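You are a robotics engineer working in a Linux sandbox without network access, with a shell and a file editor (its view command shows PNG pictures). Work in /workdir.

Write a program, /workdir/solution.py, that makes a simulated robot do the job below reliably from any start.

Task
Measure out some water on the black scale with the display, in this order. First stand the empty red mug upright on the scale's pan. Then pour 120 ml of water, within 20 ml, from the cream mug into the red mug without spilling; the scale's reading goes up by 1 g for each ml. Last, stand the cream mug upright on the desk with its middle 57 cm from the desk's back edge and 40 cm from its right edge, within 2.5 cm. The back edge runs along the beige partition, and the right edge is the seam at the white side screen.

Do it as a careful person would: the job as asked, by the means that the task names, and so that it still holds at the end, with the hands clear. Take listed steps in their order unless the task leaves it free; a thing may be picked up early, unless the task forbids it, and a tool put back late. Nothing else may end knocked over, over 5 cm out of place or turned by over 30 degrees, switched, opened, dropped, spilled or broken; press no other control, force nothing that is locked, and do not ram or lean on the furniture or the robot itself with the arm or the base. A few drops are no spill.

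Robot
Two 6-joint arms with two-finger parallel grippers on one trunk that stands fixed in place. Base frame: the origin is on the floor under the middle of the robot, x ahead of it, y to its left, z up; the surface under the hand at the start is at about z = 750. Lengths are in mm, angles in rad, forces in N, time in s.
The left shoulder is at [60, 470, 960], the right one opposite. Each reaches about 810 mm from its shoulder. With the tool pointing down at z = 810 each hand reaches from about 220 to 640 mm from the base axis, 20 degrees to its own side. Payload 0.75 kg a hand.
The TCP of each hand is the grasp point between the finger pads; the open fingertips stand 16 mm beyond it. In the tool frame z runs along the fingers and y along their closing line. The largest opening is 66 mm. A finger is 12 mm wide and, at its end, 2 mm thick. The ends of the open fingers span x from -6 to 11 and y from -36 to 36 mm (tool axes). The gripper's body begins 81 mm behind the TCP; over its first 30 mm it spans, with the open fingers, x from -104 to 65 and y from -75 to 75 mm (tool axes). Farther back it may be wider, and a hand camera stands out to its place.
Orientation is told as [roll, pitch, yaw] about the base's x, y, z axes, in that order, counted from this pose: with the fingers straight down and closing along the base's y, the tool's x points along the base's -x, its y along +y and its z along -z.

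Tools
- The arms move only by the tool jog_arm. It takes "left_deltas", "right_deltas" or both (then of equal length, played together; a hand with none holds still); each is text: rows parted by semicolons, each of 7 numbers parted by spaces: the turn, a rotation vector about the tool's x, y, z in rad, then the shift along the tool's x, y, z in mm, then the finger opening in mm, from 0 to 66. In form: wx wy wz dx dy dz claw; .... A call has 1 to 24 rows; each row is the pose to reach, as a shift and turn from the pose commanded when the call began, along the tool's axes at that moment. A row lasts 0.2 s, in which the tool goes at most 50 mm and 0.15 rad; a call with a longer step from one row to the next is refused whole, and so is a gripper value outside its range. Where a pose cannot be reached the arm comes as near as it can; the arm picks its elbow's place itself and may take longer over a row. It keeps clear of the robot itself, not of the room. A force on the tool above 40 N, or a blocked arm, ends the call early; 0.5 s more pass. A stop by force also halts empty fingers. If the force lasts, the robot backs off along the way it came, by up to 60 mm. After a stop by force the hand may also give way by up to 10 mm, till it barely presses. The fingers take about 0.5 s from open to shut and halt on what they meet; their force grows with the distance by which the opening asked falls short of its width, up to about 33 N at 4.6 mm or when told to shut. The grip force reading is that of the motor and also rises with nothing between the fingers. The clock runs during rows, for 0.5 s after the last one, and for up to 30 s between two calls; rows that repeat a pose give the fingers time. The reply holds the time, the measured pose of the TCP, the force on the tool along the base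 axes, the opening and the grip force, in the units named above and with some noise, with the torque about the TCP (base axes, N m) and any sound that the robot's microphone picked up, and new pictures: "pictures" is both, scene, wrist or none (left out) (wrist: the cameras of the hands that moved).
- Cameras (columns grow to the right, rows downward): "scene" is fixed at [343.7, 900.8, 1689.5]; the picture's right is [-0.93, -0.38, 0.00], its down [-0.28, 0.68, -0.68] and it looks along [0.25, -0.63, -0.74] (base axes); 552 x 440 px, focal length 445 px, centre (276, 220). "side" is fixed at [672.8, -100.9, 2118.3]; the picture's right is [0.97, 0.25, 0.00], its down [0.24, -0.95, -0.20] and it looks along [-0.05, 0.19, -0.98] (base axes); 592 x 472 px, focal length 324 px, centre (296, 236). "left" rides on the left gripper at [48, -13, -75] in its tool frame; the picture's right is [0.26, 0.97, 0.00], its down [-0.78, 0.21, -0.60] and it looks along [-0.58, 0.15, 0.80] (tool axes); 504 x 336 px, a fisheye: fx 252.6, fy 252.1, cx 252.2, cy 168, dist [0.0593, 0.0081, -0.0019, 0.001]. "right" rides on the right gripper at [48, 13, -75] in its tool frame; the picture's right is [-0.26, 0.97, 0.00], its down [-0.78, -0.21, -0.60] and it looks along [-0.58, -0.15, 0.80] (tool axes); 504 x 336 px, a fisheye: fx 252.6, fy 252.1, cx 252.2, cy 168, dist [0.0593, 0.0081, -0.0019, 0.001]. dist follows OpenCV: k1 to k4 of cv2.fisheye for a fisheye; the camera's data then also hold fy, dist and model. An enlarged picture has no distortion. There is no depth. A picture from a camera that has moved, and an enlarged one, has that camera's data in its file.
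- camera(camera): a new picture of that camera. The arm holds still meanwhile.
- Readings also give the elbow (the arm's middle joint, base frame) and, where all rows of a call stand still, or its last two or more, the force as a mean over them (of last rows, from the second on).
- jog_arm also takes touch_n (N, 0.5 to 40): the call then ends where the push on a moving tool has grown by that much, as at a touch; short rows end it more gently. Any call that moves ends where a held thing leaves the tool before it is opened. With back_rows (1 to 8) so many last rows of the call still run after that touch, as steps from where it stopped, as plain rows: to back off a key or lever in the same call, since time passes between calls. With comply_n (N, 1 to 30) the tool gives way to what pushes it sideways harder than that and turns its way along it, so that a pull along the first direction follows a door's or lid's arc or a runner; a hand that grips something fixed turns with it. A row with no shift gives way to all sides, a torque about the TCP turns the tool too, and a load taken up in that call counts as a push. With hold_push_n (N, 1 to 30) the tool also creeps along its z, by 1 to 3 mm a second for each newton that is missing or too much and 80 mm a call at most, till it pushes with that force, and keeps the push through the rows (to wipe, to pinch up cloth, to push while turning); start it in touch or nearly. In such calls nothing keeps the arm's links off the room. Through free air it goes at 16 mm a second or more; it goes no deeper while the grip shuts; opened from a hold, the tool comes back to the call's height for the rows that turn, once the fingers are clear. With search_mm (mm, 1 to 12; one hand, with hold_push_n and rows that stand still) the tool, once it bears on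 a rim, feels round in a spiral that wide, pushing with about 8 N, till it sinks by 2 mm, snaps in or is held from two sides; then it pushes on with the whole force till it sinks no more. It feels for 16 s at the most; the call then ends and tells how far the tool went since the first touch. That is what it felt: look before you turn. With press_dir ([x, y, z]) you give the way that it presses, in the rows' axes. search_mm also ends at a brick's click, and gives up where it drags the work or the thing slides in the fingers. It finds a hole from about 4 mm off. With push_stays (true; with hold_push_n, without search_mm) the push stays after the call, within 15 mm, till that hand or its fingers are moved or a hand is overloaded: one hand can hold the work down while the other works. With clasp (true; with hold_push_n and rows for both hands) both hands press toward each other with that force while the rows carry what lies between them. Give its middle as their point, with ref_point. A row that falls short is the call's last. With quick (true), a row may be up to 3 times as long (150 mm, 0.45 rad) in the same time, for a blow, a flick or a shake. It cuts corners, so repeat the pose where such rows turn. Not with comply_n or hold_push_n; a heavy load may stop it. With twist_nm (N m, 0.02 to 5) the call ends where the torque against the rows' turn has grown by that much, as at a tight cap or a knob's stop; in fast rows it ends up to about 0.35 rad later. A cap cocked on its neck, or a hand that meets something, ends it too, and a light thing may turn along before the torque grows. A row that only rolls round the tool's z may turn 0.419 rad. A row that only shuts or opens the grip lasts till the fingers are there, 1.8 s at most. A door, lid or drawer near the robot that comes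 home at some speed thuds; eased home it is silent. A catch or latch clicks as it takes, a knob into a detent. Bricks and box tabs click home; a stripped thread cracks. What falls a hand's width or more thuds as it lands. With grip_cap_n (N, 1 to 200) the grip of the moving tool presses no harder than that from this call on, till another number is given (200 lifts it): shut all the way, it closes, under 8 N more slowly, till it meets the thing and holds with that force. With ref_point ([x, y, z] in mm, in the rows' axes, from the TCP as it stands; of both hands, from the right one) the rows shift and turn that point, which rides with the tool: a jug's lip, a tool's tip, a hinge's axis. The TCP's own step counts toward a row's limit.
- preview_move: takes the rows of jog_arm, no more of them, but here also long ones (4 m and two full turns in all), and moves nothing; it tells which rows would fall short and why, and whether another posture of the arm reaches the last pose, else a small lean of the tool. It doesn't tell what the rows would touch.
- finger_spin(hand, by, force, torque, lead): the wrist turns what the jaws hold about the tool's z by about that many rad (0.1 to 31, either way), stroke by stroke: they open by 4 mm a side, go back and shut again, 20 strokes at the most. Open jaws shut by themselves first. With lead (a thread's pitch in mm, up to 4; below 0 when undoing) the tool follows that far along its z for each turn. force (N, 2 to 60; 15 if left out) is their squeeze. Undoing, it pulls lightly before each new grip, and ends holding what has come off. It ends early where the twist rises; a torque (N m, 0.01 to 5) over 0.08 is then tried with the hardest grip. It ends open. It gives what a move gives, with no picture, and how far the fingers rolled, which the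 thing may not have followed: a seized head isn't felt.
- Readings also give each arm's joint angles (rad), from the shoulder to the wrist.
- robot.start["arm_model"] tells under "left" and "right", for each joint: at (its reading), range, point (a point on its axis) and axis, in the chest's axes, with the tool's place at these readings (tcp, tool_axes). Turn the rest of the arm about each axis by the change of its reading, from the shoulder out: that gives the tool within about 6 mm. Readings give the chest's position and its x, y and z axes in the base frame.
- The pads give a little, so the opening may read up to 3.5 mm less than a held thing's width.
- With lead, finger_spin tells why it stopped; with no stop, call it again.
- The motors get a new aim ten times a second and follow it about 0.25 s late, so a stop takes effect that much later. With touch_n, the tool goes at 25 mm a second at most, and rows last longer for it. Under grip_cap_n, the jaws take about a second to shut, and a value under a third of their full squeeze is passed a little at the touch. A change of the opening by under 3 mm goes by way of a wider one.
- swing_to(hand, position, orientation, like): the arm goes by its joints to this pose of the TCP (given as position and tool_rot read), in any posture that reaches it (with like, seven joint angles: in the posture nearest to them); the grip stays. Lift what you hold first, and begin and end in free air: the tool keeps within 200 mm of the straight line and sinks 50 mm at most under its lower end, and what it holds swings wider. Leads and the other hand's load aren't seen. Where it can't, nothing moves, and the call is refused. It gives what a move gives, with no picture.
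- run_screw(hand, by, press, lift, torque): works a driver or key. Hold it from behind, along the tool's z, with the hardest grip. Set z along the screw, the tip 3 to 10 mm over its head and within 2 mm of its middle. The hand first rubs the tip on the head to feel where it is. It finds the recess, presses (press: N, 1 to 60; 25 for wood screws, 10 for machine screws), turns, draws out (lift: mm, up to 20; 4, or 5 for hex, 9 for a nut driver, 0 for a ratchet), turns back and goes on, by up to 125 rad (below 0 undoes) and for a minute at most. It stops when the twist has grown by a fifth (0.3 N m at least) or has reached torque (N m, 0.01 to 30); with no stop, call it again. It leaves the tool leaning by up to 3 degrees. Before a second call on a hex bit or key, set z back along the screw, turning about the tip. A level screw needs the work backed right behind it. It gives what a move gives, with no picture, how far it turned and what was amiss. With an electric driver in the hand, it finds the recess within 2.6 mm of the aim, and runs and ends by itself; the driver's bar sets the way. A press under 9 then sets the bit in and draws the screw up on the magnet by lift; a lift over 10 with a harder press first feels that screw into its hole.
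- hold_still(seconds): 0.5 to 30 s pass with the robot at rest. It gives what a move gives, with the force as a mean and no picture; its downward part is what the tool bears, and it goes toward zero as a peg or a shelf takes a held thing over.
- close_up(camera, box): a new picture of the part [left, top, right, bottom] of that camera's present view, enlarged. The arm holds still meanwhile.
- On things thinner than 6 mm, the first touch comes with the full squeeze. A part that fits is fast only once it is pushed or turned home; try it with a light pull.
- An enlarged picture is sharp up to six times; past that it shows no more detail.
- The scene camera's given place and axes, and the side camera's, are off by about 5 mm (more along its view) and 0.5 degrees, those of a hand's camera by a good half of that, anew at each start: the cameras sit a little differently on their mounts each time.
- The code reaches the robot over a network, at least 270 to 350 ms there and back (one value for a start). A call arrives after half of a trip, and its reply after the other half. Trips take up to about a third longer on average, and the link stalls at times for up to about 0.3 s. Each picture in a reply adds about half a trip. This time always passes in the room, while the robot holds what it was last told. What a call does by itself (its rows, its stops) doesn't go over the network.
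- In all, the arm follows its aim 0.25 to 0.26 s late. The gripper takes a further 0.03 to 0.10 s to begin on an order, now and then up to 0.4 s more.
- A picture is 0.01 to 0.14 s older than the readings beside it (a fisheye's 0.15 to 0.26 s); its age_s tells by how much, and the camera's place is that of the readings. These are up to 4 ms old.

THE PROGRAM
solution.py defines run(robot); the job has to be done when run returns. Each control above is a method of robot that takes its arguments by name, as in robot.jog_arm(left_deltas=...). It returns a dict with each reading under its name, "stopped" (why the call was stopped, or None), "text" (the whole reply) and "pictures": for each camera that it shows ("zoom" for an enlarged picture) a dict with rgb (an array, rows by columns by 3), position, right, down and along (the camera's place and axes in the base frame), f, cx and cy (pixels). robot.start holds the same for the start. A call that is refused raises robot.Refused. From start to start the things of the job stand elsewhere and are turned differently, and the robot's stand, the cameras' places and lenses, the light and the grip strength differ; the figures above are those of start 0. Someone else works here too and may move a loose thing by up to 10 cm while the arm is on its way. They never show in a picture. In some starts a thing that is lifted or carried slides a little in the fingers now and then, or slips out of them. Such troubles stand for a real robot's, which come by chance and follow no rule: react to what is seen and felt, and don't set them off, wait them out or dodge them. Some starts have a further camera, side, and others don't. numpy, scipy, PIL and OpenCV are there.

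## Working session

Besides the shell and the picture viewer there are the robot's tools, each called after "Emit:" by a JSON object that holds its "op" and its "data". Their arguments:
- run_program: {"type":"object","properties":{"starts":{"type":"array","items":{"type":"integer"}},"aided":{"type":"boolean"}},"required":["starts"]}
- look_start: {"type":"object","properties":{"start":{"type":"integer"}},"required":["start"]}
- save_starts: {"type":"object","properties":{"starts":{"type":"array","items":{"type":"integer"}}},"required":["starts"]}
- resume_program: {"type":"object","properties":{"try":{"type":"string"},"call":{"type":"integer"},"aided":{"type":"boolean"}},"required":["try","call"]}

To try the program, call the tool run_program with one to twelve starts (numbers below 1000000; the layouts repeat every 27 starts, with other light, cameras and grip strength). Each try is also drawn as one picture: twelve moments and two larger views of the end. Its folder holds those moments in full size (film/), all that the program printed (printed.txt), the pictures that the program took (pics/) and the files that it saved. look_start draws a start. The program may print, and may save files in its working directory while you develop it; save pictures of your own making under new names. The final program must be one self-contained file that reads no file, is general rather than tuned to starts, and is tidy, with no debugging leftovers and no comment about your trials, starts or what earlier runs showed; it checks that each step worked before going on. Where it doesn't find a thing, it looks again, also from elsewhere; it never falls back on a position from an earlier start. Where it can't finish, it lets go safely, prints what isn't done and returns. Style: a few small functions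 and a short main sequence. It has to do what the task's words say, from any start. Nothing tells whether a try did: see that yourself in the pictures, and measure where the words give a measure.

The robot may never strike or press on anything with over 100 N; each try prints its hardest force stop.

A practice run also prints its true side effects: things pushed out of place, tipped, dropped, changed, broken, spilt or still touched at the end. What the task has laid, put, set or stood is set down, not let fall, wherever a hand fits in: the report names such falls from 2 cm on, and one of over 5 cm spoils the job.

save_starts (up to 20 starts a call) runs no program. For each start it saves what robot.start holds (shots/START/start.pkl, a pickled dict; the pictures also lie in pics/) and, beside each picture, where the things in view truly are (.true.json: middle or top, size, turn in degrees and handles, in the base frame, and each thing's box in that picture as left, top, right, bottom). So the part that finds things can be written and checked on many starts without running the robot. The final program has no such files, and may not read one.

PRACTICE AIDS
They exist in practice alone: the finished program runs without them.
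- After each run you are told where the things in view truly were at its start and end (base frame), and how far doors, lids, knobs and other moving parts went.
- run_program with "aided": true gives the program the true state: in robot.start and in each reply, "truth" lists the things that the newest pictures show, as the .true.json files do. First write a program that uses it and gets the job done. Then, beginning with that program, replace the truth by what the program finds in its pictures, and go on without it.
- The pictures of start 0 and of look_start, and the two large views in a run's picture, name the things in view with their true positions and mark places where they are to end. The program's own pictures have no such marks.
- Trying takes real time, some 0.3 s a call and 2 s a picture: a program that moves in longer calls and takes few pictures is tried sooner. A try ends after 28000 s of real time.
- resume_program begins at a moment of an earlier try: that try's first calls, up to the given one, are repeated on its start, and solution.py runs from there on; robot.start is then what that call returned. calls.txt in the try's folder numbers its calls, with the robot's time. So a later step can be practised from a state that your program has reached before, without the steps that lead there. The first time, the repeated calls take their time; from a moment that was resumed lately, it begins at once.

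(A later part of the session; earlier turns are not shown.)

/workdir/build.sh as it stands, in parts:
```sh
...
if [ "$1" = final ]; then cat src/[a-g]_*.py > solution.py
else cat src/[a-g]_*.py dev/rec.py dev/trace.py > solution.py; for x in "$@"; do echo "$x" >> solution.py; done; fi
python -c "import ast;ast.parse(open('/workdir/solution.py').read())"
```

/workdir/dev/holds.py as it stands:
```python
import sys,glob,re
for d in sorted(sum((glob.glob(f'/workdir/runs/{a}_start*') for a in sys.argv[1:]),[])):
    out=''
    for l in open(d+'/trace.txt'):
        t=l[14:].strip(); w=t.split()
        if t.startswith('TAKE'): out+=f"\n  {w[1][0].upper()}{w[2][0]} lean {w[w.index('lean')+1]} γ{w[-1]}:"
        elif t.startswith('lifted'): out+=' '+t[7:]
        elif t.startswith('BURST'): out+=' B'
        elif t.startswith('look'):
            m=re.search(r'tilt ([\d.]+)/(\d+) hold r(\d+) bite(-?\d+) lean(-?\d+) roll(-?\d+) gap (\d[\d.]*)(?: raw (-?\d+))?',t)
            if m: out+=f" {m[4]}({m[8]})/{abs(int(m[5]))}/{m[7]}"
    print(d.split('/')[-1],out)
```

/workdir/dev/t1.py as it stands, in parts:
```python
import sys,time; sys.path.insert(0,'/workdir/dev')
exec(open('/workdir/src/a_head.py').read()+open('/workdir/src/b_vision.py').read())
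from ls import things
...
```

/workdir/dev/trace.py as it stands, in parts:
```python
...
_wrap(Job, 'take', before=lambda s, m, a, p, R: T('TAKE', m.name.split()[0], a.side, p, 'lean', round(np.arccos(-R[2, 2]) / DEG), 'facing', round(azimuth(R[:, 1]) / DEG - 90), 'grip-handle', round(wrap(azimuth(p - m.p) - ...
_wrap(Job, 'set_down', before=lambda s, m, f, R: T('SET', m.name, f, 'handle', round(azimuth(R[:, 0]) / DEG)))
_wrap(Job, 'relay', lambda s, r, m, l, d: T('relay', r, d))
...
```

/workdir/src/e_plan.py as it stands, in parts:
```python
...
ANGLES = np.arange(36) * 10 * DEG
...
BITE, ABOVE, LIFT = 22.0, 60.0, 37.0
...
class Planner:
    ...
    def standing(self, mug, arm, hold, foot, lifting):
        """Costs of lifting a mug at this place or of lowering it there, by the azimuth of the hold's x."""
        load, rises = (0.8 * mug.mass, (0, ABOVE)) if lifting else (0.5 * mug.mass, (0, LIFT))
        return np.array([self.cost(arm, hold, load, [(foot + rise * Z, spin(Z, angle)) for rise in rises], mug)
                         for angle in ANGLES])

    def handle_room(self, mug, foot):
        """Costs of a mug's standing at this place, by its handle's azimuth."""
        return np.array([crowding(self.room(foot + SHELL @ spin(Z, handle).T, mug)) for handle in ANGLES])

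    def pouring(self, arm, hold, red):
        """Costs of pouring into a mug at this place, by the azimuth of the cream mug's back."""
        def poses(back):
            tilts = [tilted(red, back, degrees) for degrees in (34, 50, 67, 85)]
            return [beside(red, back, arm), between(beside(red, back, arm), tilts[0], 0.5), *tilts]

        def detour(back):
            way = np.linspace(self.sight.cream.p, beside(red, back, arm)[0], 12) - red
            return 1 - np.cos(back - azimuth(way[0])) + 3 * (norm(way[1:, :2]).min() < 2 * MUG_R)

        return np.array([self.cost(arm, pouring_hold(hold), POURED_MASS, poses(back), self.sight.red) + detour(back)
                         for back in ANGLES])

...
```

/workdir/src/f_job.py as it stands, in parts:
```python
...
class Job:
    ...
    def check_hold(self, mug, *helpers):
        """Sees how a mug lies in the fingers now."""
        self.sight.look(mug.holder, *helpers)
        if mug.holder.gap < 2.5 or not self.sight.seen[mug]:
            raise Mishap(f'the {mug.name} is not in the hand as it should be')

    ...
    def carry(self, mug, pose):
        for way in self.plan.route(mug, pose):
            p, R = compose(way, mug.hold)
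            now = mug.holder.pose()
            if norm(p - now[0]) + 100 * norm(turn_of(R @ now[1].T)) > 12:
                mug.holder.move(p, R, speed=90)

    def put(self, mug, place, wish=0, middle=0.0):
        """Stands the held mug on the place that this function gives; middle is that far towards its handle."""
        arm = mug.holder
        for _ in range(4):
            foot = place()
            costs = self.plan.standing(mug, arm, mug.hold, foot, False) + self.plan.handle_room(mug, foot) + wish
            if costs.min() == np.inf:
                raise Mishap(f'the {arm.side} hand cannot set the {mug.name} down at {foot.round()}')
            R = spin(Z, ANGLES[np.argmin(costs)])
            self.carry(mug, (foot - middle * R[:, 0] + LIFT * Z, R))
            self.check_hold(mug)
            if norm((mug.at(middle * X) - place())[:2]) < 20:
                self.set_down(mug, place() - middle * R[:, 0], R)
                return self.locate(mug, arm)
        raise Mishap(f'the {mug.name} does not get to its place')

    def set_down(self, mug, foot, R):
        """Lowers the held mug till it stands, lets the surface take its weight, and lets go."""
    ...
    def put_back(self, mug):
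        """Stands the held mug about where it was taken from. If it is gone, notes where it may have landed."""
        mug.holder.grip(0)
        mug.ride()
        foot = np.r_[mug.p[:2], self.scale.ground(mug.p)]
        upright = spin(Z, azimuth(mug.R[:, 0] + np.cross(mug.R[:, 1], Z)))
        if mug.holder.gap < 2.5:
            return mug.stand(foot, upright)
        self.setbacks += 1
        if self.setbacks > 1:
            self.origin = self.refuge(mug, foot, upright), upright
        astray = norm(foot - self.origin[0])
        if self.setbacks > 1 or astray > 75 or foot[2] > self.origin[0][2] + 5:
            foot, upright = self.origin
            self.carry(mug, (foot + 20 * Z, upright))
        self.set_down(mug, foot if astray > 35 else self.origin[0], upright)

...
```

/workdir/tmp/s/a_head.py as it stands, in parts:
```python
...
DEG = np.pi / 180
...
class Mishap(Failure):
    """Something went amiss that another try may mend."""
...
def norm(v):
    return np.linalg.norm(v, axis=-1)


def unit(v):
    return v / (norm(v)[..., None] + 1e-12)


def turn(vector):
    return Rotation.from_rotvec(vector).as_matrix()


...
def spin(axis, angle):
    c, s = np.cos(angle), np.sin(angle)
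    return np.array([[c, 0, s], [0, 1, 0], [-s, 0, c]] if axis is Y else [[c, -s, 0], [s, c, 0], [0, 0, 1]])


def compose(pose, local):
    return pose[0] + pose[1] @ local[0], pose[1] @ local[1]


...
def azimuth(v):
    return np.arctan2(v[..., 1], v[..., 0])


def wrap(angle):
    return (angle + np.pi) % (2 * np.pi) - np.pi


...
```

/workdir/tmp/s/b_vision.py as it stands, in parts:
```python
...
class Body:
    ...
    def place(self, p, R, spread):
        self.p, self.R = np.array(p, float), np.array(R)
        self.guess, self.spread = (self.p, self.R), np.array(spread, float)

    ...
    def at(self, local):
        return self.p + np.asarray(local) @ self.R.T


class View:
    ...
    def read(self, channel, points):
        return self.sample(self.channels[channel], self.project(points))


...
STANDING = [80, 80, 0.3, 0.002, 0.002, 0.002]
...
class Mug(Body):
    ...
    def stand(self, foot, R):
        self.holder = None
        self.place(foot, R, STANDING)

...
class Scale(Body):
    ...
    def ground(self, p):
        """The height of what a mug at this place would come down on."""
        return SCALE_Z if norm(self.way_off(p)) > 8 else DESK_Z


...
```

Emit:
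{"op": "run_program", "data": {"starts": [136,137,217,218,225,232,270,193,194,195,196,197], "aided": true}}

```text
start 136: the program ran to its end; ended at 400 s after 213 calls; force stops 0; side effects: none; picture: runs/040_start136/film.png
truly, at the start (base frame, mm): mug middle [425.0, 11.0, 797.0], turned 39.0 degrees; post scale pan top [592.0, 73.0, 768.0], turned -135.0 degrees; mug middle [528.0, -158.0, 797.0], turned -135.0 degrees; spare desk top [757.0, -35.0, 750.0], turned -135.0 degrees; post scale tare button middle [479.0, 108.0, 769.0], slid to -0.0 (shut 0.0, open 2.0); eraser middle [346.0, -190.0, 756.0], turned -135.0 degrees; usb stick middle [297.0, -113.0, 754.0], turned -95.0 degrees; post scale middle [579.0, 86.0, 759.0], turned -135.0 degrees
truly, at the end (base frame, mm): mug middle [586.0, 104.0, 815.0], turned 54.0 degrees; post scale pan top [592.0, 73.0, 768.0], turned -135.0 degrees; mug middle [487.0, -69.0, 797.0], turned -75.0 degrees; spare desk top [757.0, -35.0, 750.0], turned -135.0 degrees; front left aerial middle [379.0, -656.0, 799.0], turned to 63.7 degrees (shut 0.0, open 75.0); router power plug middle [298.0, -689.0, 777.0], turned -144.0 degrees; sticky note middle [287.0, -760.0, 814.0], turned -133.0 degrees; left aerial middle [382.0, -755.0, 835.0], turned to -11.8 degrees (shut 0.0, open -75.0); network plug middle [216.0, -740.0, 779.0], turned -144.0 degrees; front right aerial middle [158.0, -789.0, 820.0], turned to -16.2 degrees (shut 0.0, open -75.0); wi-fi button middle [238.0, -796.0, 814.0], slid to -0.0 (shut 0.0, open 2.0); rear left aerial middle [414.0, -777.0, 824.0], turned to -0.4 degrees (shut 0.0, open 75.0); pairing button middle [216.0, -813.0, 814.0], slid to -0.0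 (shut 0.0, open 2.0); eraser middle [346.0, -190.0, 756.0], turned -135.0 degrees
truly, parts that move: post scale tare button slides from 0 (shut) to 2 (open) mm: -0 at the start, -0 to -0 on the way, -0 at the end; front left aerial turns from 0 (shut) to 75 (open) degrees: 63.7 at the start, 63.7 to 63.7 on the way, 63.7 at the end; left aerial turns from 0 (shut) to -75 (open) degrees: -11.8 at the start, -11.8 to -11.8 on the way, -11.8 at the end; wi-fi button slides from 0 (shut) to 2 (open) mm: -0 at the start, -0 to -0 on the way, -0 at the end; front right aerial turns from 0 (shut) to -75 (open) degrees: -16.2 at the start, -16.2 to -16.2 on the way, -16.2 at the end; rear left aerial turns from 0 (shut) to 75 (open) degrees: -0.4 at the start, -0.4 to -0.4 on the way, -0.4 at the end; pairing button slides from 0 (shut) to 2 (open) mm: -0 at the start, -0 to -0 on the way, -0 at the end
Done: standing the red mug on the scale.
Done: pouring 120 ml (124 ml weighed).
Done: standing the cream mug on its mark.

start 137: the program ran to its end; ended at 451 s after 232 calls; force stops 0; side effects: none; picture: runs/040_start137/film.png
truly, at the start (base frame, mm): mug middle [382.0, 31.0, 797.0], turned 73.0 degrees; post scale pan top [612.0, 53.0, 768.0], turned -135.0 degrees; mug middle [513.0, -187.0, 797.0], turned -135.0 degrees; spare desk top [757.0, -35.0, 750.0], turned -135.0 degrees; post scale tare button middle [499.0, 88.0, 769.0], slid to -0.0 (shut 0.0, open 2.0); usb stick middle [297.0, -113.0, 754.0], turned -95.0 degrees; eraser middle [366.0, -210.0, 756.0], turned -135.0 degrees; post scale middle [599.0, 66.0, 759.0], turned -135.0 degrees
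truly, at the end (base frame, mm): mug middle [610.0, 77.0, 815.0], turned 37.0 degrees; post scale pan top [612.0, 53.0, 768.0], turned -135.0 degrees; mug middle [482.0, -61.0, 797.0], turned -73.0 degrees; spare desk top [757.0, -35.0, 750.0], turned -135.0 degrees; front left aerial middle [379.0, -656.0, 799.0], turned to 63.7 degrees (shut 0.0, open 75.0); router power plug middle [298.0, -689.0, 777.0], turned -144.0 degrees; sticky note middle [287.0, -760.0, 814.0], turned -133.0 degrees; network plug middle [216.0, -740.0, 779.0], turned -144.0 degrees; front right aerial middle [158.0, -789.0, 820.0], turned to -16.2 degrees (shut 0.0, open -75.0); wi-fi button middle [238.0, -796.0, 814.0], slid to -0.0 (shut 0.0, open 2.0); eraser middle [366.0, -210.0, 756.0], turned -135.0 degrees; pairing button middle [216.0, -813.0, 814.0], slid to -0.0 (shut 0.0, open 2.0)
truly, parts that move: post scale tare button slides from 0 (shut) to 2 (open) mm: -0 at the start, -0 to -0 on the way, -0 at the end; front left aerial turns from 0 (shut) to 75 (open) degrees: 63.7 at the start, 63.7 to 63.7 on the way, 63.7 at the end; left aerial turns from 0 (shut) to -75 (open) degrees: -11.8 at the start, -11.8 to -11.8 on the way, -11.8 at the end; front right aerial turns from 0 (shut) to -75 (open) degrees: -16.2 at the start, -16.2 to -16.2 on the way, -16.2 at the end; rear left aerial turns from 0 (shut) to 75 (open) degrees: -0.4 at the start, -0.4 to -0.4 on the way, -0.4 at the end; wi-fi button slides from 0 (shut) to 2 (open) mm: -0 at the start, -0 to -0 on the way, -0 at the end; pairing button slides from 0 (shut) to 2 (open) mm: -0 at the start, -0 to -0 on the way, -0 at the end
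Done: standing the red mug on the scale.
Done: pouring 120 ml (110 ml weighed).
Done: standing the cream mug on its mark.

start 217: the program ran to its end; ended at 643 s after 319 calls; force stops 0; side effects: none; picture: runs/040_start217/film.png
truly, at the start (base frame, mm): mug middle [425.0, 11.0, 797.0], turned 39.0 degrees; post scale pan top [592.0, 73.0, 768.0], turned -135.0 degrees; mug middle [528.0, -158.0, 797.0], turned -135.0 degrees; spare desk top [757.0, -35.0, 750.0], turned -135.0 degrees; post scale tare button middle [479.0, 107.0, 769.0], slid to -0.0 (shut 0.0, open 2.0); eraser middle [346.0, -190.0, 756.0], turned -135.0 degrees; usb stick middle [297.0, -113.0, 754.0], turned -95.0 degrees; post scale middle [579.0, 86.0, 759.0], turned -135.0 degrees
truly, at the end (base frame, mm): mug middle [590.0, 96.0, 815.0], turned 77.0 degrees; post scale pan top [592.0, 73.0, 768.0], turned -135.0 degrees; mug middle [483.0, -56.0, 797.0], turned 165.0 degrees; spare desk top [757.0, -35.0, 750.0], turned -135.0 degrees; front left aerial middle [379.0, -656.0, 799.0], turned to 63.7 degrees (shut 0.0, open 75.0); router power plug middle [298.0, -689.0, 777.0], turned -144.0 degrees; sticky note middle [287.0, -760.0, 814.0], turned -133.0 degrees; left aerial middle [382.0, -755.0, 835.0], turned to -11.8 degrees (shut 0.0, open -75.0); network plug middle [216.0, -740.0, 779.0], turned -144.0 degrees; front right aerial middle [158.0, -789.0, 820.0], turned to -16.2 degrees (shut 0.0, open -75.0); wi-fi button middle [238.0, -796.0, 814.0], slid to -0.0 (shut 0.0, open 2.0); rear left aerial middle [414.0, -777.0, 824.0], turned to -0.4 degrees (shut 0.0, open 75.0); pairing button middle [216.0, -813.0, 814.0], slid to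 -0.0 (shut 0.0, open 2.0)
truly, parts that move: post scale tare button slides from 0 (shut) to 2 (open) mm: -0 at the start, -0 to -0 on the way, -0 at the end; front left aerial turns from 0 (shut) to 75 (open) degrees: 63.7 at the start, 63.7 to 63.7 on the way, 63.7 at the end; left aerial turns from 0 (shut) to -75 (open) degrees: -11.8 at the start, -11.8 to -11.8 on the way, -11.8 at the end; front right aerial turns from 0 (shut) to -75 (open) degrees: -16.2 at the start, -16.2 to -16.2 on the way, -16.2 at the end; rear left aerial turns from 0 (shut) to 75 (open) degrees: -0.4 at the start, -0.4 to -0.4 on the way, -0.4 at the end; pairing button slides from 0 (shut) to 2 (open) mm: -0 at the start, -0 to -0 on the way, -0 at the end; wi-fi button slides from 0 (shut) to 2 (open) mm: -0 at the start, -0 to -0 on the way, -0 at the end
Trying again, since the cream mug is sliding out of the fingers.
Trying again, since the left hand cannot set the cream mug down at [496. -57. 750.].
Done: standing the red mug on the scale.
Done: pouring 120 ml (116 ml weighed).
Done: standing the cream mug on its mark.

start 218: the program ran to its end; ended at 530 s after 269 calls; force stops 0; side effects: none; picture: runs/040_start218/film.png
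truly, at the start (base frame, mm): mug middle [382.0, 31.0, 797.0], turned 73.0 degrees; post scale pan top [612.0, 53.0, 768.0], turned -135.0 degrees; mug middle [513.0, -187.0, 797.0], turned -135.0 degrees; spare desk top [757.0, -35.0, 750.0], turned -135.0 degrees; eraser middle [366.0, -210.0, 756.0], turned -135.0 degrees; usb stick middle [297.0, -113.0, 754.0], turned -95.0 degrees; post scale tare button middle [499.0, 88.0, 769.0], slid to -0.0 (shut 0.0, open 2.0); post scale middle [599.0, 66.0, 759.0], turned -135.0 degrees
truly, at the end (base frame, mm): mug middle [596.0, 82.0, 815.0], turned 98.0 degrees; post scale pan top [612.0, 53.0, 768.0], turned -135.0 degrees; mug middle [477.0, -49.0, 797.0], turned 172.0 degrees; spare desk top [757.0, -35.0, 750.0], turned -135.0 degrees; front left aerial middle [379.0, -656.0, 799.0], turned to 63.7 degrees (shut 0.0, open 75.0); router power plug middle [298.0, -689.0, 777.0], turned -144.0 degrees; sticky note middle [287.0, -760.0, 814.0], turned -133.0 degrees; left aerial middle [382.0, -755.0, 835.0], turned to -11.8 degrees (shut 0.0, open -75.0); network plug middle [216.0, -740.0, 779.0], turned -144.0 degrees; wi-fi button middle [238.0, -796.0, 814.0], slid to -0.0 (shut 0.0, open 2.0); front right aerial middle [158.0, -789.0, 820.0], turned to -16.2 degrees (shut 0.0, open -75.0); eraser middle [366.0, -210.0, 756.0], turned -135.0 degrees; rear left aerial middle [414.0, -777.0, 824.0], turned to -0.4 degrees (shut 0.0, open 75.0)
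truly, parts that move: post scale tare button slides from 0 (shut) to 2 (open) mm: -0 at the start, -0 to -0 on the way, -0 at the end; front left aerial turns from 0 (shut) to 75 (open) degrees: 63.7 at the start, 63.7 to 63.7 on the way, 63.7 at the end; router power button slides from 0 (shut) to 2 (open) mm: -0 at the start, -0 to -0 on the way, -0 at the end; left aerial turns from 0 (shut) to -75 (open) degrees: -11.8 at the start, -11.8 to -11.8 on the way, -11.8 at the end; wi-fi button slides from 0 (shut) to 2 (open) mm: -0 at the start, -0 to -0 on the way, -0 at the end; front right aerial turns from 0 (shut) to -75 (open) degrees: -16.2 at the start, -16.2 to -16.2 on the way, -16.2 at the end; rear left aerial turns from 0 (shut) to 75 (open) degrees: -0.4 at the start, -0.4 to -0.4 on the way, -0.4 at the end; pairing button slides from 0 (shut) to 2 (open) mm: -0 at the start, -0 to -0 on the way, -0 at the end
Trying again, since the left hand cannot set the red mug down at [592.  69. 768.].
Trying again, since the left hand cannot set the cream mug down at [485. -52. 750.].
Done: standing the red mug on the scale.
Done: pouring 120 ml (113 ml weighed).
Done: standing the cream mug on its mark.

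start 225: the program ran to its end; ended at 451 s after 232 calls; force stops 0; side effects: none; picture: runs/040_start225/film.png
truly, at the start (base frame, mm): mug middle [377.0, -2.0, 797.0], turned 163.0 degrees; post scale pan top [600.0, 64.0, 768.0], turned -135.0 degrees; mug middle [431.0, -127.0, 797.0], turned -135.0 degrees; spare desk top [757.0, -35.0, 750.0], turned -135.0 degrees; eraser middle [354.0, -199.0, 756.0], turned -135.0 degrees; usb stick middle [297.0, -113.0, 754.0], turned -95.0 degrees; post scale tare button middle [488.0, 99.0, 769.0], slid to -0.0 (shut 0.0, open 2.0); post scale middle [588.0, 77.0, 759.0], turned -135.0 degrees
truly, at the end (base frame, mm): mug middle [577.0, 78.0, 815.0], turned 178.0 degrees; post scale pan top [600.0, 64.0, 768.0], turned -135.0 degrees; mug middle [487.0, -67.0, 797.0], turned -99.0 degrees; spare desk top [757.0, -35.0, 750.0], turned -135.0 degrees; front left aerial middle [379.0, -656.0, 799.0], turned to 63.7 degrees (shut 0.0, open 75.0); router power plug middle [298.0, -689.0, 777.0], turned -144.0 degrees; sticky note middle [287.0, -760.0, 814.0], turned -133.0 degrees; left aerial middle [382.0, -755.0, 835.0], turned to -11.8 degrees (shut 0.0, open -75.0); network plug middle [216.0, -740.0, 779.0], turned -144.0 degrees; wi-fi button middle [238.0, -796.0, 814.0], slid to -0.0 (shut 0.0, open 2.0); front right aerial middle [158.0, -789.0, 820.0], turned to -16.2 degrees (shut 0.0, open -75.0); rear left aerial middle [414.0, -777.0, 824.0], turned to -0.4 degrees (shut 0.0, open 75.0); pairing button middle [216.0, -813.0, 814.0], slid to -0.0 (shut 0.0, open 2.0)
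truly, parts that move: post scale tare button slides from 0 (shut) to 2 (open) mm: -0 at the start, -0 to -0 on the way, -0 at the end; front left aerial turns from 0 (shut) to 75 (open) degrees: 63.7 at the start, 63.7 to 63.7 on the way, 63.7 at the end; router power button slides from 0 (shut) to 2 (open) mm: -0 at the start, -0 to -0 on the way, -0 at the end; left aerial turns from 0 (shut) to -75 (open) degrees: -11.8 at the start, -11.8 to -11.8 on the way, -11.8 at the end; wi-fi button slides from 0 (shut) to 2 (open) mm: -0 at the start, -0 to -0 on the way, -0 at the end; front right aerial turns from 0 (shut) to -75 (open) degrees: -16.2 at the start, -16.2 to -16.2 on the way, -16.2 at the end; rear left aerial turns from 0 (shut) to 75 (open) degrees: -0.4 at the start, -0.4 to -0.4 on the way, -0.4 at the end; pairing button slides from 0 (shut) to 2 (open) mm: -0 at the start, -0 to -0 on the way, -0 at the end
Done: standing the red mug on the scale.
Done: pouring 120 ml (119 ml weighed).
Done: standing the cream mug on its mark.

start 232: the program ran to its end; ended at 692 s after 349 calls; force stops 0; side effects: none; picture: runs/040_start232/film.png
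truly, at the start (base frame, mm): mug middle [401.0, 30.0, 797.0], turned -62.0 degrees; post scale pan top [611.0, 54.0, 768.0], turned -135.0 degrees; mug middle [489.0, -209.0, 797.0], turned -135.0 degrees; spare desk top [757.0, -35.0, 750.0], turned -135.0 degrees; eraser middle [365.0, -209.0, 756.0], turned -135.0 degrees; usb stick middle [297.0, -113.0, 754.0], turned -95.0 degrees; post scale tare button middle [499.0, 88.0, 769.0], slid to -0.0 (shut 0.0, open 2.0); memo sheet middle [594.0, -410.0, 750.0], its own corners [[559.0, -287.0, 750.0], [466.0, -402.0, 750.0], [629.0, -534.0, 751.0], [722.0, -419.0, 751.0]], 100% lying open
truly, at the end (base frame, mm): mug middle [613.0, 64.0, 815.0], turned -3.0 degrees; post scale pan top [611.0, 54.0, 768.0], turned -135.0 degrees; mug middle [482.0, -55.0, 797.0], turned 169.0 degrees; spare desk top [757.0, -35.0, 750.0], turned -135.0 degrees; front left aerial middle [379.0, -656.0, 799.0], turned to 63.7 degrees (shut 0.0, open 75.0); router power plug middle [298.0, -689.0, 777.0], turned -144.0 degrees; sticky note middle [287.0, -760.0, 814.0], turned -133.0 degrees; left aerial middle [382.0, -755.0, 835.0], turned to -11.8 degrees (shut 0.0, open -75.0); network plug middle [216.0, -740.0, 779.0], turned -144.0 degrees; front right aerial middle [158.0, -789.0, 820.0], turned to -16.2 degrees (shut 0.0, open -75.0); wi-fi button middle [238.0, -796.0, 814.0], slid to -0.0 (shut 0.0, open 2.0); pairing button middle [216.0, -813.0, 814.0], slid to -0.0 (shut 0.0, open 2.0); rear left aerial middle [414.0, -777.0, 824.0], turned to -0.4 degrees (shut 0.0, open 75.0)
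truly, parts that move: post scale tare button slides from 0 (shut) to 2 (open) mm: -0 at the start, -0 to -0 on the way, -0 at the end; front left aerial turns from 0 (shut) to 75 (open) degrees: 63.7 at the start, 63.7 to 63.7 on the way, 63.7 at the end; router power button slides from 0 (shut) to 2 (open) mm: -0 at the start, -0 to -0 on the way, -0 at the end; left aerial turns from 0 (shut) to -75 (open) degrees: -11.8 at the start, -11.8 to -11.8 on the way, -11.8 at the end; front right aerial turns from 0 (shut) to -75 (open) degrees: -16.2 at the start, -16.2 to -16.2 on the way, -16.2 at the end; rear left aerial turns from 0 (shut) to 75 (open) degrees: -0.4 at the start, -0.4 to -0.4 on the way, -0.4 at the end; wi-fi button slides from 0 (shut) to 2 (open) mm: -0 at the start, -0 to -0 on the way, -0 at the end; pairing button slides from 0 (shut) to 2 (open) mm: -0 at the start, -0 to -0 on the way, -0 at the end
Trying again, since the left hand cannot set the red mug down at [599.  73. 768.].
Trying again, since the left hand cannot set the red mug down at [599.  73. 768.].
Trying again, since the left hand cannot set the red mug down at [599.  72. 768.].
Trying again, since the left hand cannot set the cream mug down at [496. -55. 750.].
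Done: standing the red mug on the scale.
Done: pouring 120 ml (134 ml weighed).
Done: standing the cream mug on its mark.

start 270: the program ran to its end; ended at 648 s after 333 calls; force stops 0; side effects: none; picture: runs/040_start270/film.png
truly, at the start (base frame, mm): mug middle [470.0, 107.0, 797.0], turned -16.0 degrees; post scale pan top [672.0, 134.0, 768.0], turned -135.0 degrees; mug middle [545.0, -117.0, 797.0], turned -135.0 degrees; spare desk top [827.0, 35.0, 750.0], turned -135.0 degrees; usb stick middle [368.0, -42.0, 754.0], turned -95.0 degrees; eraser middle [426.0, -129.0, 756.0], turned -135.0 degrees; post scale tare button middle [559.0, 169.0, 769.0], slid to -0.0 (shut 0.0, open 2.0); post scale middle [659.0, 147.0, 759.0], turned -135.0 degrees
truly, at the end (base frame, mm): mug middle [677.0, 143.0, 815.0], turned 11.0 degrees; post scale pan top [672.0, 134.0, 768.0], turned -135.0 degrees; mug middle [553.0, 3.0, 797.0], turned -122.0 degrees; spare desk top [827.0, 35.0, 750.0], turned -135.0 degrees; router power plug middle [368.0, -618.0, 777.0], turned -144.0 degrees; front right aerial middle [229.0, -719.0, 820.0], turned to -16.2 degrees (shut 0.0, open -75.0); sticky note middle [358.0, -689.0, 814.0], turned -133.0 degrees; network plug middle [286.0, -669.0, 779.0], turned -144.0 degrees; front left aerial middle [450.0, -585.0, 799.0], turned to 63.7 degrees (shut 0.0, open 75.0); pairing button middle [286.0, -742.0, 814.0], slid to -0.0 (shut 0.0, open 2.0); left aerial middle [452.0, -684.0, 835.0], turned to -11.8 degrees (shut 0.0, open -75.0); rear left aerial middle [485.0, -706.0, 824.0], turned to -0.4 degrees (shut 0.0, open 75.0); wireless router middle [374.0, -747.0, 782.0], turned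 -144.0 degrees; right aerial middle [262.0, -811.0, 824.0], turned to -5.1 degrees (shut 0.0, open -75.0)
truly, parts that move: post scale tare button slides from 0 (shut) to 2 (open) mm: -0 at the start, -0 to -0 on the way, -0 at the end; front right aerial turns from 0 (shut) to -75 (open) degrees: -16.2 at the start, -16.2 to -16.2 on the way, -16.2 at the end; front left aerial turns from 0 (shut) to 75 (open) degrees: 63.7 at the start, 63.7 to 63.7 on the way, 63.7 at the end; left aerial turns from 0 (shut) to -75 (open) degrees: -11.8 at the start, -11.8 to -11.8 on the way, -11.8 at the end; pairing button slides from 0 (shut) to 2 (open) mm: -0 at the start, -0 to -0 on the way, -0 at the end; rear left aerial turns from 0 (shut) to 75 (open) degrees: -0.4 at the start, -0.4 to -0.4 on the way, -0.4 at the end; right aerial turns from 0 (shut) to -75 (open) degrees: -5.1 at the start, -5.1 to -5.1 on the way, -5.1 at the end
Trying again, since the left hand cannot set the red mug down at [657. 142. 768.].
Trying again, since the left hand cannot set the red mug down at [657. 142. 768.].
Trying again, since the left hand cannot set the red mug down at [658. 142. 768.].
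Trying again, since the left hand cannot set the cream mug down at [561.  11. 750.].
Done: standing the red mug on the scale.
Done: pouring 120 ml (118 ml weighed).
Done: standing the cream mug on its mark.

start 193: the program ran to its end; ended at 295 s after 163 calls; force stops 0; side effects: none; picture: runs/040_start193/film.png
truly, at the start (base frame, mm): mug middle [327.0, 119.0, 797.0], turned -136.0 degrees; post scale pan top [537.0, 320.0, 768.0], turned -90.0 degrees; mug middle [480.0, 1.0, 797.0], turned -90.0 degrees; spare desk top [610.0, 360.0, 750.0], turned -90.0 degrees; post scale tare button middle [433.0, 265.0, 769.0], slid to -0.0 (shut 0.0, open 2.0); usb stick middle [340.0, -20.0, 754.0], turned -50.0 degrees; post scale middle [519.0, 320.0, 759.0], turned -90.0 degrees; eraser middle [549.0, -40.0, 756.0], turned -90.0 degrees
truly, at the end (base frame, mm): mug middle [522.0, 317.0, 815.0], turned -179.0 degrees; post scale pan top [537.0, 320.0, 768.0], turned -90.0 degrees; mug middle [423.0, 143.0, 797.0], turned -117.0 degrees; spare desk top [610.0, 360.0, 750.0], turned -90.0 degrees; microfibre cloth middle [401.0, 679.0, 753.0], its own corners [[223.0, 833.0, 743.0], [248.0, 511.0, 754.0], [570.0, 531.0, 753.0], [544.0, 853.0, 755.0]], 100% lying open; post scale tare button middle [433.0, 265.0, 769.0], slid to -0.0 (shut 0.0, open 2.0)
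truly, parts that move: post scale tare button slides from 0 (shut) to 2 (open) mm: -0 at the start, -0 to -0 on the way, -0 at the end
Done: standing the red mug on the scale.
Done: pouring 120 ml (120 ml weighed).
Done: standing the cream mug on its mark.

start 194: the program ran to its end; ended at 354 s after 189 calls; force stops 0; side effects: none; picture: runs/040_start194/film.png
truly, at the start (base frame, mm): mug middle [296.0, 177.0, 797.0], turned 122.0 degrees; post scale pan top [398.0, 390.0, 768.0], turned -90.0 degrees; mug middle [344.0, 32.0, 797.0], turned -90.0 degrees; spare desk top [510.0, 360.0, 750.0], turned -90.0 degrees; front right aerial middle [620.0, -597.0, 820.0], turned to -16.2 degrees (shut 0.0, open -75.0); post scale middle [380.0, 390.0, 759.0], turned -90.0 degrees; network plug middle [626.0, -521.0, 779.0], turned -99.0 degrees; post scale tare button middle [294.0, 335.0, 769.0], slid to -0.0 (shut 0.0, open 2.0); lid middle [500.0, 760.0, 960.0], turned -90.0 degrees; router power plug middle [648.0, -427.0, 777.0], turned -99.0 degrees; sticky note middle [690.0, -484.0, 814.0], turned -88.0 degrees; front left aerial middle [682.0, -346.0, 799.0], turned to 63.7 degrees (shut 0.0, open 75.0); microfibre cloth middle [301.0, 679.0, 753.0], its own corners [[123.0, 833.0, 743.0], [148.0, 511.0, 754.0], [470.0, 531.0, 753.0], [444.0, 853.0, 755.0]], 100% lying open; right aerial middle [708.0, -638.0, 824.0], turned to -5.1 degrees (shut 0.0, open -75.0); left aerial middle [753.0, -414.0, 835.0], turned to -11.8 degrees (shut 0.0, open -75.0); water bottle middle [500.0, 760.0, 856.0], turned -90.0 degrees
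truly, at the end (base frame, mm): mug middle [385.0, 394.0, 815.0], turned 157.0 degrees; post scale pan top [398.0, 390.0, 768.0], turned -90.0 degrees; mug middle [334.0, 141.0, 797.0], turned -79.0 degrees; spare desk top [510.0, 360.0, 750.0], turned -90.0 degrees; post scale tare button middle [294.0, 335.0, 769.0], slid to -0.0 (shut 0.0, open 2.0); post scale middle [380.0, 390.0, 759.0], turned -90.0 degrees; microfibre cloth middle [301.0, 679.0, 753.0], its own corners [[123.0, 833.0, 743.0], [148.0, 511.0, 754.0], [470.0, 531.0, 753.0], [444.0, 853.0, 755.0]], 100% lying open; lid middle [500.0, 760.0, 960.0], turned -90.0 degrees
truly, parts that move: front right aerial turns from 0 (shut) to -75 (open) degrees: -16.2 at the start, -16.2 to -16.2 on the way, -16.2 at the end; post scale tare button slides from 0 (shut) to 2 (open) mm: -0 at the start, -0 to -0 on the way, -0 at the end; front left aerial turns from 0 (shut) to 75 (open) degrees: 63.7 at the start, 63.7 to 63.7 on the way, 63.7 at the end; right aerial turns from 0 (shut) to -75 (open) degrees: -5.1 at the start, -5.1 to -5.1 on the way, -5.1 at the end; left aerial turns from 0 (shut) to -75 (open) degrees: -11.8 at the start, -11.8 to -11.8 on the way, -11.8 at the end
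   STOP/SOUND 58 stopped in row 6 (left hand): the held thing left the tool; the commanded pose is now the measured one None
Trying again, since the left arm did not get there (stopped in row 6 (left hand): the held thing left the tool; the commanded pose is now the measured one).
Done: standing the red mug on the scale.
Done: pouring 120 ml (121 ml weighed).
Done: standing the cream mug on its mark.

start 195: the program ran to its end; ended at 303 s after 165 calls; force stops 0; side effects: none; picture: runs/040_start195/film.png
truly, at the start (base frame, mm): mug middle [337.0, 93.0, 797.0], turned 85.0 degrees; post scale pan top [415.0, 320.0, 768.0], turned -90.0 degrees; mug middle [493.0, 11.0, 797.0], turned -90.0 degrees; spare desk top [560.0, 360.0, 750.0], turned -90.0 degrees; usb stick middle [290.0, -20.0, 754.0], turned -50.0 degrees; eraser middle [427.0, -40.0, 756.0], turned -90.0 degrees; post scale tare button middle [311.0, 265.0, 769.0], slid to -0.0 (shut 0.0, open 2.0); post scale middle [397.0, 320.0, 759.0], turned -90.0 degrees
truly, at the end (base frame, mm): mug middle [405.0, 330.0, 815.0], turned 137.0 degrees; post scale pan top [415.0, 320.0, 768.0], turned -90.0 degrees; mug middle [388.0, 146.0, 797.0], turned -37.0 degrees; spare desk top [560.0, 360.0, 750.0], turned -90.0 degrees; post scale tare button middle [311.0, 265.0, 769.0], slid to -0.0 (shut 0.0, open 2.0); post scale middle [397.0, 320.0, 759.0], turned -90.0 degrees; microfibre cloth middle [351.0, 679.0, 753.0], its own corners [[174.0, 833.0, 743.0], [198.0, 511.0, 754.0], [520.0, 531.0, 753.0], [494.0, 853.0, 755.0]], 100% lying open; lid middle [550.0, 760.0, 960.0], turned -90.0 degrees
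truly, parts that move: post scale tare button slides from 0 (shut) to 2 (open) mm: -0 at the start, -0 to -0 on the way, -0 at the end; front left aerial turns from 0 (shut) to 75 (open) degrees: 63.7 at the start, 63.7 to 63.7 on the way, 63.7 at the end
Done: standing the red mug on the scale.
Done: pouring 120 ml (124 ml weighed).
Done: standing the cream mug on its mark.

start 196: the program ran to its end; ended at 337 s after 186 calls; force stops 0; side effects: none; picture: runs/040_start196/film.png
truly, at the start (base frame, mm): mug middle [344.0, 138.0, 797.0], turned -143.0 degrees; post scale pan top [367.0, 320.0, 768.0], turned -90.0 degrees; mug middle [482.0, 38.0, 797.0], turned -90.0 degrees; spare desk top [510.0, 360.0, 750.0], turned -90.0 degrees; front right aerial middle [620.0, -597.0, 820.0], turned to -16.2 degrees (shut 0.0, open -75.0); network plug middle [626.0, -521.0, 779.0], turned -99.0 degrees; router power plug middle [648.0, -427.0, 777.0], turned -99.0 degrees; sticky note middle [690.0, -484.0, 814.0], turned -88.0 degrees; front left aerial middle [682.0, -346.0, 799.0], turned to 63.7 degrees (shut 0.0, open 75.0); post scale tare button middle [263.0, 265.0, 769.0], slid to -0.0 (shut 0.0, open 2.0); right aerial middle [708.0, -638.0, 824.0], turned to -5.1 degrees (shut 0.0, open -75.0); post scale middle [349.0, 320.0, 759.0], turned -90.0 degrees; left aerial middle [753.0, -414.0, 835.0], turned to -11.8 degrees (shut 0.0, open -75.0); wireless router middle [742.0, -514.0, 782.0], turned -99.0 degrees
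truly, at the end (base frame, mm): mug middle [351.0, 319.0, 815.0], turned 177.0 degrees; post scale pan top [367.0, 320.0, 768.0], turned -90.0 degrees; mug middle [340.0, 146.0, 797.0], turned -38.0 degrees; spare desk top [510.0, 360.0, 750.0], turned -90.0 degrees; post scale middle [349.0, 320.0, 759.0], turned -90.0 degrees; post scale tare button middle [263.0, 265.0, 769.0], slid to -0.0 (shut 0.0, open 2.0); microfibre cloth middle [301.0, 679.0, 753.0], its own corners [[123.0, 833.0, 743.0], [148.0, 511.0, 754.0], [470.0, 531.0, 753.0], [444.0, 853.0, 755.0]], 100% lying open; lid middle [500.0, 760.0, 960.0], turned -90.0 degrees
truly, parts that move: front right aerial turns from 0 (shut) to -75 (open) degrees: -16.2 at the start, -16.2 to -16.2 on the way, -16.2 at the end; front left aerial turns from 0 (shut) to 75 (open) degrees: 63.7 at the start, 63.7 to 63.7 on the way, 63.7 at the end; post scale tare button slides from 0 (shut) to 2 (open) mm: -0 at the start, -0 to -0 on the way, -0 at the end; right aerial turns from 0 (shut) to -75 (open) degrees: -5.1 at the start, -5.1 to -5.1 on the way, -5.1 at the end; left aerial turns from 0 (shut) to -75 (open) degrees: -11.8 at the start, -11.8 to -11.8 on the way, -11.8 at the end
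   STOP/SOUND 88 stopped in row 9 (left hand): the held thing left the tool; the commanded pose is now the measured one None
Trying again, since the left arm did not get there (stopped in row 9 (left hand): the held thing left the tool; the commanded pose is now the measured one).
Done: standing the red mug on the scale.
Done: pouring 120 ml (125 ml weighed).
Done: standing the cream mug on its mark.

start 197: the program ran to its end; ended at 281 s after 158 calls; force stops 0; side effects: none; picture: runs/040_start197/film.png
truly, at the start (base frame, mm): mug middle [268.0, 150.0, 797.0], turned 103.0 degrees; post scale pan top [372.0, 320.0, 768.0], turned -90.0 degrees; mug middle [451.0, 67.0, 797.0], turned -90.0 degrees; spare desk top [560.0, 360.0, 750.0], turned -90.0 degrees; usb stick middle [290.0, -20.0, 754.0], turned -50.0 degrees; eraser middle [384.0, -40.0, 756.0], turned -90.0 degrees; post scale tare button middle [268.0, 265.0, 769.0], slid to -0.0 (shut 0.0, open 2.0); post scale middle [354.0, 320.0, 759.0], turned -90.0 degrees
truly, at the end (base frame, mm): mug middle [364.0, 332.0, 815.0], turned 125.0 degrees; post scale pan top [372.0, 320.0, 768.0], turned -90.0 degrees; mug middle [391.0, 143.0, 797.0], turned -62.0 degrees; spare desk top [560.0, 360.0, 750.0], turned -90.0 degrees; post scale middle [354.0, 320.0, 759.0], turned -90.0 degrees; post scale tare button middle [268.0, 265.0, 769.0], slid to -0.0 (shut 0.0, open 2.0); microfibre cloth middle [351.0, 679.0, 753.0], its own corners [[174.0, 833.0, 743.0], [198.0, 511.0, 754.0], [520.0, 531.0, 753.0], [494.0, 853.0, 755.0]], 100% lying open; lid middle [550.0, 760.0, 960.0], turned -90.0 degrees
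truly, parts that move: post scale tare button slides from 0 (shut) to 2 (open) mm: -0 at the start, -0 to -0 on the way, -0 at the end
Done: standing the red mug on the scale.
Done: pouring 120 ml (120 ml weighed).
Done: standing the cream mug on its mark.
```

```bash
cd /workdir/dev; python sum.py 040; for r in 040_start232 040_start270 040_start218; do python holds.py 040 | grep -A6 $r | grep "Rl"; grep "TAKE red\|SET red" ../runs/$r/trace.txt | cut -c1-120; grep -h "red mug [a-z]* [^|]*hold" -o ../runs/$r/trace.txt >/dev/null;  grep -h -o "red mug [^|]*hold[^|]*" ../runs/$r/trace.txt; done; grep -c "cannot set the red" ../runs/03[0-9]*/printed.txt | grep -v ":0"
```

```text
040_start136 seam3.0 Rl38 300 Cr30 Cl45 B67.0/66.9 401 B70.2/70.0 424 t=  399] goal [ 3. -4.] (bbox 14, axis 6)
040_start137 seam2.4 Rl45 300 Cr15 Cl45 B67.0/67.0 410 t=  451] goal [-2.  4.] (bbox 5, axis 14)
040_start193 seam13.5 Rl15 300 Cl38 B67.0/61.7 375 B69.4/69.4 420 t=  294] goal [-3.  1.] (bbox 10, axis 10)
040_start194 seam8.8 Rl0 [ 59 !!! Mishap the left arm did not get there (stopped in row 6 (left hand): the held thing le Rl0 300 Cl0 B67.0/66.8 406 B69.2/68.3 421 t=  353] goal [2. 0.] (bbox 10, axis 10)
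040_start195 seam11.9 Rl15 300 Cl38 B67.0/67.0 406 B69.4/69.1 424 t=  301] goal [0. 2.] (bbox 9, axis 10)
040_start196 seam5.7 Rl0 300 Cl30 [ 89 !!! Mishap the left arm did not get there (stopped in row 9 (left hand): the held thing le 300 Cl30 B67.0/67.0 407 B69.2/69.2 425 t=  336] goal [3. 2.] (bbox 11, axis 9)
040_start197 seam6.8 Rl0 300 Cl15 B67.0/67.0 404 B69.8/69.8 420 t=  280] goal [7. 1.] (bbox 13, axis 10)
040_start217 seam4.3 Rl38 300 Cr30 [117 !!! Mishap the cream mug is sliding out of the fingers 300 Cr30 Cl45 B67.0/67.0 399 B70.6/68.9 416 [263 !!! Mishap the left hand cannot set the cream mug down at [496. -57. 750.] Cr30 t=  643] goal [11. -2.] (bbox 2, axis 21)
040_start218 seam5.6 Rl45 [ 53 !!! Mishap the left hand cannot set the red mug down at [592.  69. 768.] Rl45 300 Cr15 Cl45 B67.0/62.5 396 B66.6/64.7 413 [222 !!! Mishap the left hand cannot set the cream mug down at [485. -52. 750.] Cr30 t=  528] goal [5. 6.] (bbox 8, axis 15)
040_start225 seam2.0 Rl38 300 Cr15 Cl45 B67.0/67.0 405 B69.6/69.6 419 t=  450] goal [ 7. -1.] (bbox 12, axis 12)
040_start232 seam3.4 Rl45 [ 63 !!! Mishap the left hand cannot set the red mug down at [599.  73. 768.] Rl45 [ 90 !!! Mishap the left hand cannot set the red mug down at [599.  73. 768.] Rl45 [123 !!! Mishap the left hand cannot set the red mug down at [599.  72. 768.] Rl45 300 Cr15 Cl45 B67.0/67.0 406 B69.4/69.4 434 [297 !!! Mishap the left hand cannot set the cream mug down at [496. -55. 750.] Cr30 t=  690] goal [10. -1.] (bbox 1, axis 20)
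040_start270 seam10.7 Rl45 [ 51 !!! Mishap the left hand cannot set the red mug down at [657. 142. 768.] Rl45 [ 78 !!! Mishap the left hand cannot set the red mug down at [657. 142. 768.] Rl45 [105 !!! Mishap the left hand cannot set the red mug down at [658. 142. 768.] Rl45 300 Cr38 Cl45 B67.0/66.1 406 B68.5/68.5 418 [284 !!! Mishap the left hand cannot set the cream mug down at [561.  11. 750.] Cl45 t=  646] goal [ 7. -3.] (bbox 11, axis 13)
  Rl lean 45 γ-115: [-1.2  1.7 32.8] M 1.15 11(10)/30/5.6
  Rl lean 45 γ65: [-0.   0.8 33. ] M 1.23 12(11)/31/6.0
  Rl lean 45 γ-115: [-0.3  1.1 33.6] M 1.15 14(13)/41/10.7 11(12)/26/6.1
  Rl lean 45 γ75: [-0.3  0.7 33.6] M 1.23 15(14)/34/7.7 13(14)/34/7.1
[ 56 t=  118] TAKE red left [386.3 -32.3 823.1] lean 45 facing -105 grip-handle -115
[ 64 t=  133] SET red mug [424.6 -32.2 750.1] handle -65
[ 82 t=  173] TAKE red left [462.4 -40.4 823.1] lean 45 facing -85 grip-handle 65
[ 91 t=  189] SET red mug [424.6 -33.8 750.1] handle -75
[111 t=  231] TAKE red left [387.4 -40.1 823. ] lean 45 facing -100 grip-handle -115
[126 t=  263] SET red mug [425.6 -36.8 750. ] handle -60
[144 t=  301] TAKE red left [464.1 -43.2 823. ] lean 45 facing -80 grip-handle 75
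[156 t=  323] SET red mug [598.9  72.6 767.6] handle -20
red mug scle [10  4  1] h13 tilt 14.8/13 hold r35 bite11 lean30 roll4 gap 5.6 raw 10
red mug scle [2 1 1] h-15 tilt 14.0/13 hold r35 bite12 lean-31 roll4 gap 6.0 raw 11
red mug scle [8 2 1] h4 tilt 0.8/1 hold r34 bite14 lean41 roll12 gap 10.7 raw 13
red mug scle [ 8 12  4] h19 tilt 17.6/16 hold r37 bite11 lean26 roll2 gap 6.1 raw 12
red mug scle [2 0 2] h-15 tilt 9.9/9 hold r34 bite15 lean-34 roll9 gap 7.7 raw 14
red mug scle [6 0 4] h-16 tilt 0.9/2 hold r34 bite13 lean-34 roll9 gap 7.1 raw 14
  Rl lean 45 γ-145: [-0.7  1.5 34.2] M 0.95 11(9)/26/4.8
  Rl lean 45 γ-135: [-1.1 -0.7 34.6] M 0.97 12(10)/32/6.4
  Rl lean 45 γ55: [-0.9  2.2 32.4] M 1.0 13(12)/34/6.8
  Rl lean 45 γ-135: [ 0.6  1.  35.1] M 0.97 12(10)/35/7.3 10(14)/36/7.3
[ 44 t=   90] TAKE red left [421.1 101.9 823.2] lean 45 facing -90 grip-handle -145
[ 52 t=  104] SET red mug [458.1 111.9 750.2] handle -20
[ 71 t=  146] TAKE red left [418.7 107.9 823.3] lean 45 facing -100 grip-handle -135
[ 79 t=  160] SET red mug [456.8 111.3 750.3] handle -40
[ 98 t=  200] TAKE red left [492.5 117.  823.4] lean 45 facing -65 grip-handle 55
[106 t=  215] SET red mug [454.7 110.6 750.4] handle -46
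[125 t=  255] TAKE red left [414.4 106.2 823.4] lean 45 facing -101 grip-handle -135
[137 t=  277] SET red mug [657.8 142.4 767.6] handle 10
red mug scle [ 9  6 -3] h16 tilt 17.6/17 hold r35 bite11 lean26 roll1 gap 4.8 raw 9
red mug scle [ 8  3 -3] h7 tilt 11.4/12 hold r36 bite12 lean32 roll1 gap 6.4 raw 10
red mug scle [ 4 -1 -2] h-7 tilt 10.0/10 hold r34 bite13 lean-34 roll2 gap 6.8 raw 12
red mug scle [ 9  2 -1] h11 tilt 9.4/10 hold r35 bite12 lean35 roll2 gap 7.3 raw 10
red mug scle [8 3 0] h12 tilt 1.9/2 hold r36 bite10 lean36 roll-0 gap 7.3 raw 14
  Rl lean 45 γ120: [-0.8  1.8 35.1] M 0.98 13(12)/27/5.5
  Rl lean 45 γ125: [-0.6  0.3 35.4] M 1.0 11(11)/33/7.2 11(13)/33/7.2
[ 46 t=   96] TAKE red left [337.6   9.2 823. ] lean 45 facing -95 grip-handle 120
[ 54 t=  110] SET red mug [375.3  15.9 750. ] handle 70
[ 73 t=  152] TAKE red left [338.8   9.  823. ] lean 45 facing -100 grip-handle 125
[ 85 t=  174] SET red mug [592.   69.1 767.6] handle 100
red mug le [-3  6  2] h8 tilt 16.9/15 hold r34 bite13 lean27 roll7 gap 5.5 raw 12
red mug le [-2  5  2] h6 tilt 11.2/10 hold r34 bite11 lean33 roll7 gap 7.2 raw 11
red mug scle [-3  3  4] h7 tilt 0.9/2 hold r34 bite11 lean33 roll7 gap 7.2 raw 13
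../runs/031_start56/printed.txt:1
../runs/033_start97/printed.txt:1
../runs/035_start117/printed.txt:1
../runs/039_start243/printed.txt:2
```

```bash
cd /workdir; cp -r src old/src15; python - <<'E'
def sub(p, old, new):
    s=open(p).read(); assert s.count(old)==1, (p, old); open(p,'w').write(s.replace(old,new))
sub('src/a_head.py', '''def wrap(angle):''', '''def righted(R):
    return spin(Z, azimuth(R[:, 0] + np.cross(R[:, 1], Z)))


def wrap(angle):''')
sub('src/b_vision.py', "self.place(foot, R, STANDING)", "self.place(foot, righted(R), STANDING)")
sub('src/e_plan.py', '''    def pouring(self, arm, hold, red):''', '''    def stance(self, mug, foot, wish):
        """The best axes for a held mug to come down with: upright, or a little askew if the arm reaches only so."""
        for skew in turn(np.outer([0, 5, 10], unit(np.cross(mug.hold[1][:, 2], Z))) * DEG):
            hold = compose((np.zeros(3), skew), mug.hold)
            costs = self.standing(mug, mug.holder, hold, foot, False) + self.handle_room(mug, foot) + wish
            if costs.min() < np.inf:
                return spin(Z, ANGLES[np.argmin(costs)]) @ skew
        raise Mishap(f'the {mug.holder.side} hand cannot set the {mug.name} down at {foot.round()}')

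    def pouring(self, arm, hold, red):''')
sub('src/f_job.py', '''            foot = place()
            costs = self.plan.standing(mug, arm, mug.hold, foot, False) + self.plan.handle_room(mug, foot) + wish
            if costs.min() == np.inf:
                raise Mishap(f'the {arm.side} hand cannot set the {mug.name} down at {foot.round()}')
            R = spin(Z, ANGLES[np.argmin(costs)])
            self.carry(mug, (foot - middle * R[:, 0] + LIFT * Z, R))
            self.check_hold(mug)
            if norm((mug.at(middle * X) - place())[:2]) < 20:
                self.set_down(mug, place() - middle * R[:, 0], R)
''', '''            R = self.plan.stance(mug, place(), wish)
            shift = middle * righted(R)[:, 0]
            self.carry(mug, (place() - shift + LIFT * Z, R))
            self.check_hold(mug)
            if norm((mug.at(middle * X) - place())[:2]) < 20:
                self.set_down(mug, place() - shift, R)
''')
sub('src/f_job.py', '''        foot = np.r_[mug.p[:2], self.scale.ground(mug.p)]
        upright = spin(Z, azimuth(mug.R[:, 0] + np.cross(mug.R[:, 1], Z)))
''', '''        foot, upright = np.r_[mug.p[:2], self.scale.ground(mug.p)], righted(mug.R)
''')
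sub('dev/trace.py', "'handle', round(azimuth(R[:, 0]) / DEG)))", "'handle', round(azimuth(R[:, 0]) / DEG), 'skew', round(np.arccos(min(R[2, 2], 1)) / DEG)))")
E
awk 'length>120' src/*.py; ./build.sh "DROP_SIDE=True"
```

```text
(no output)
```

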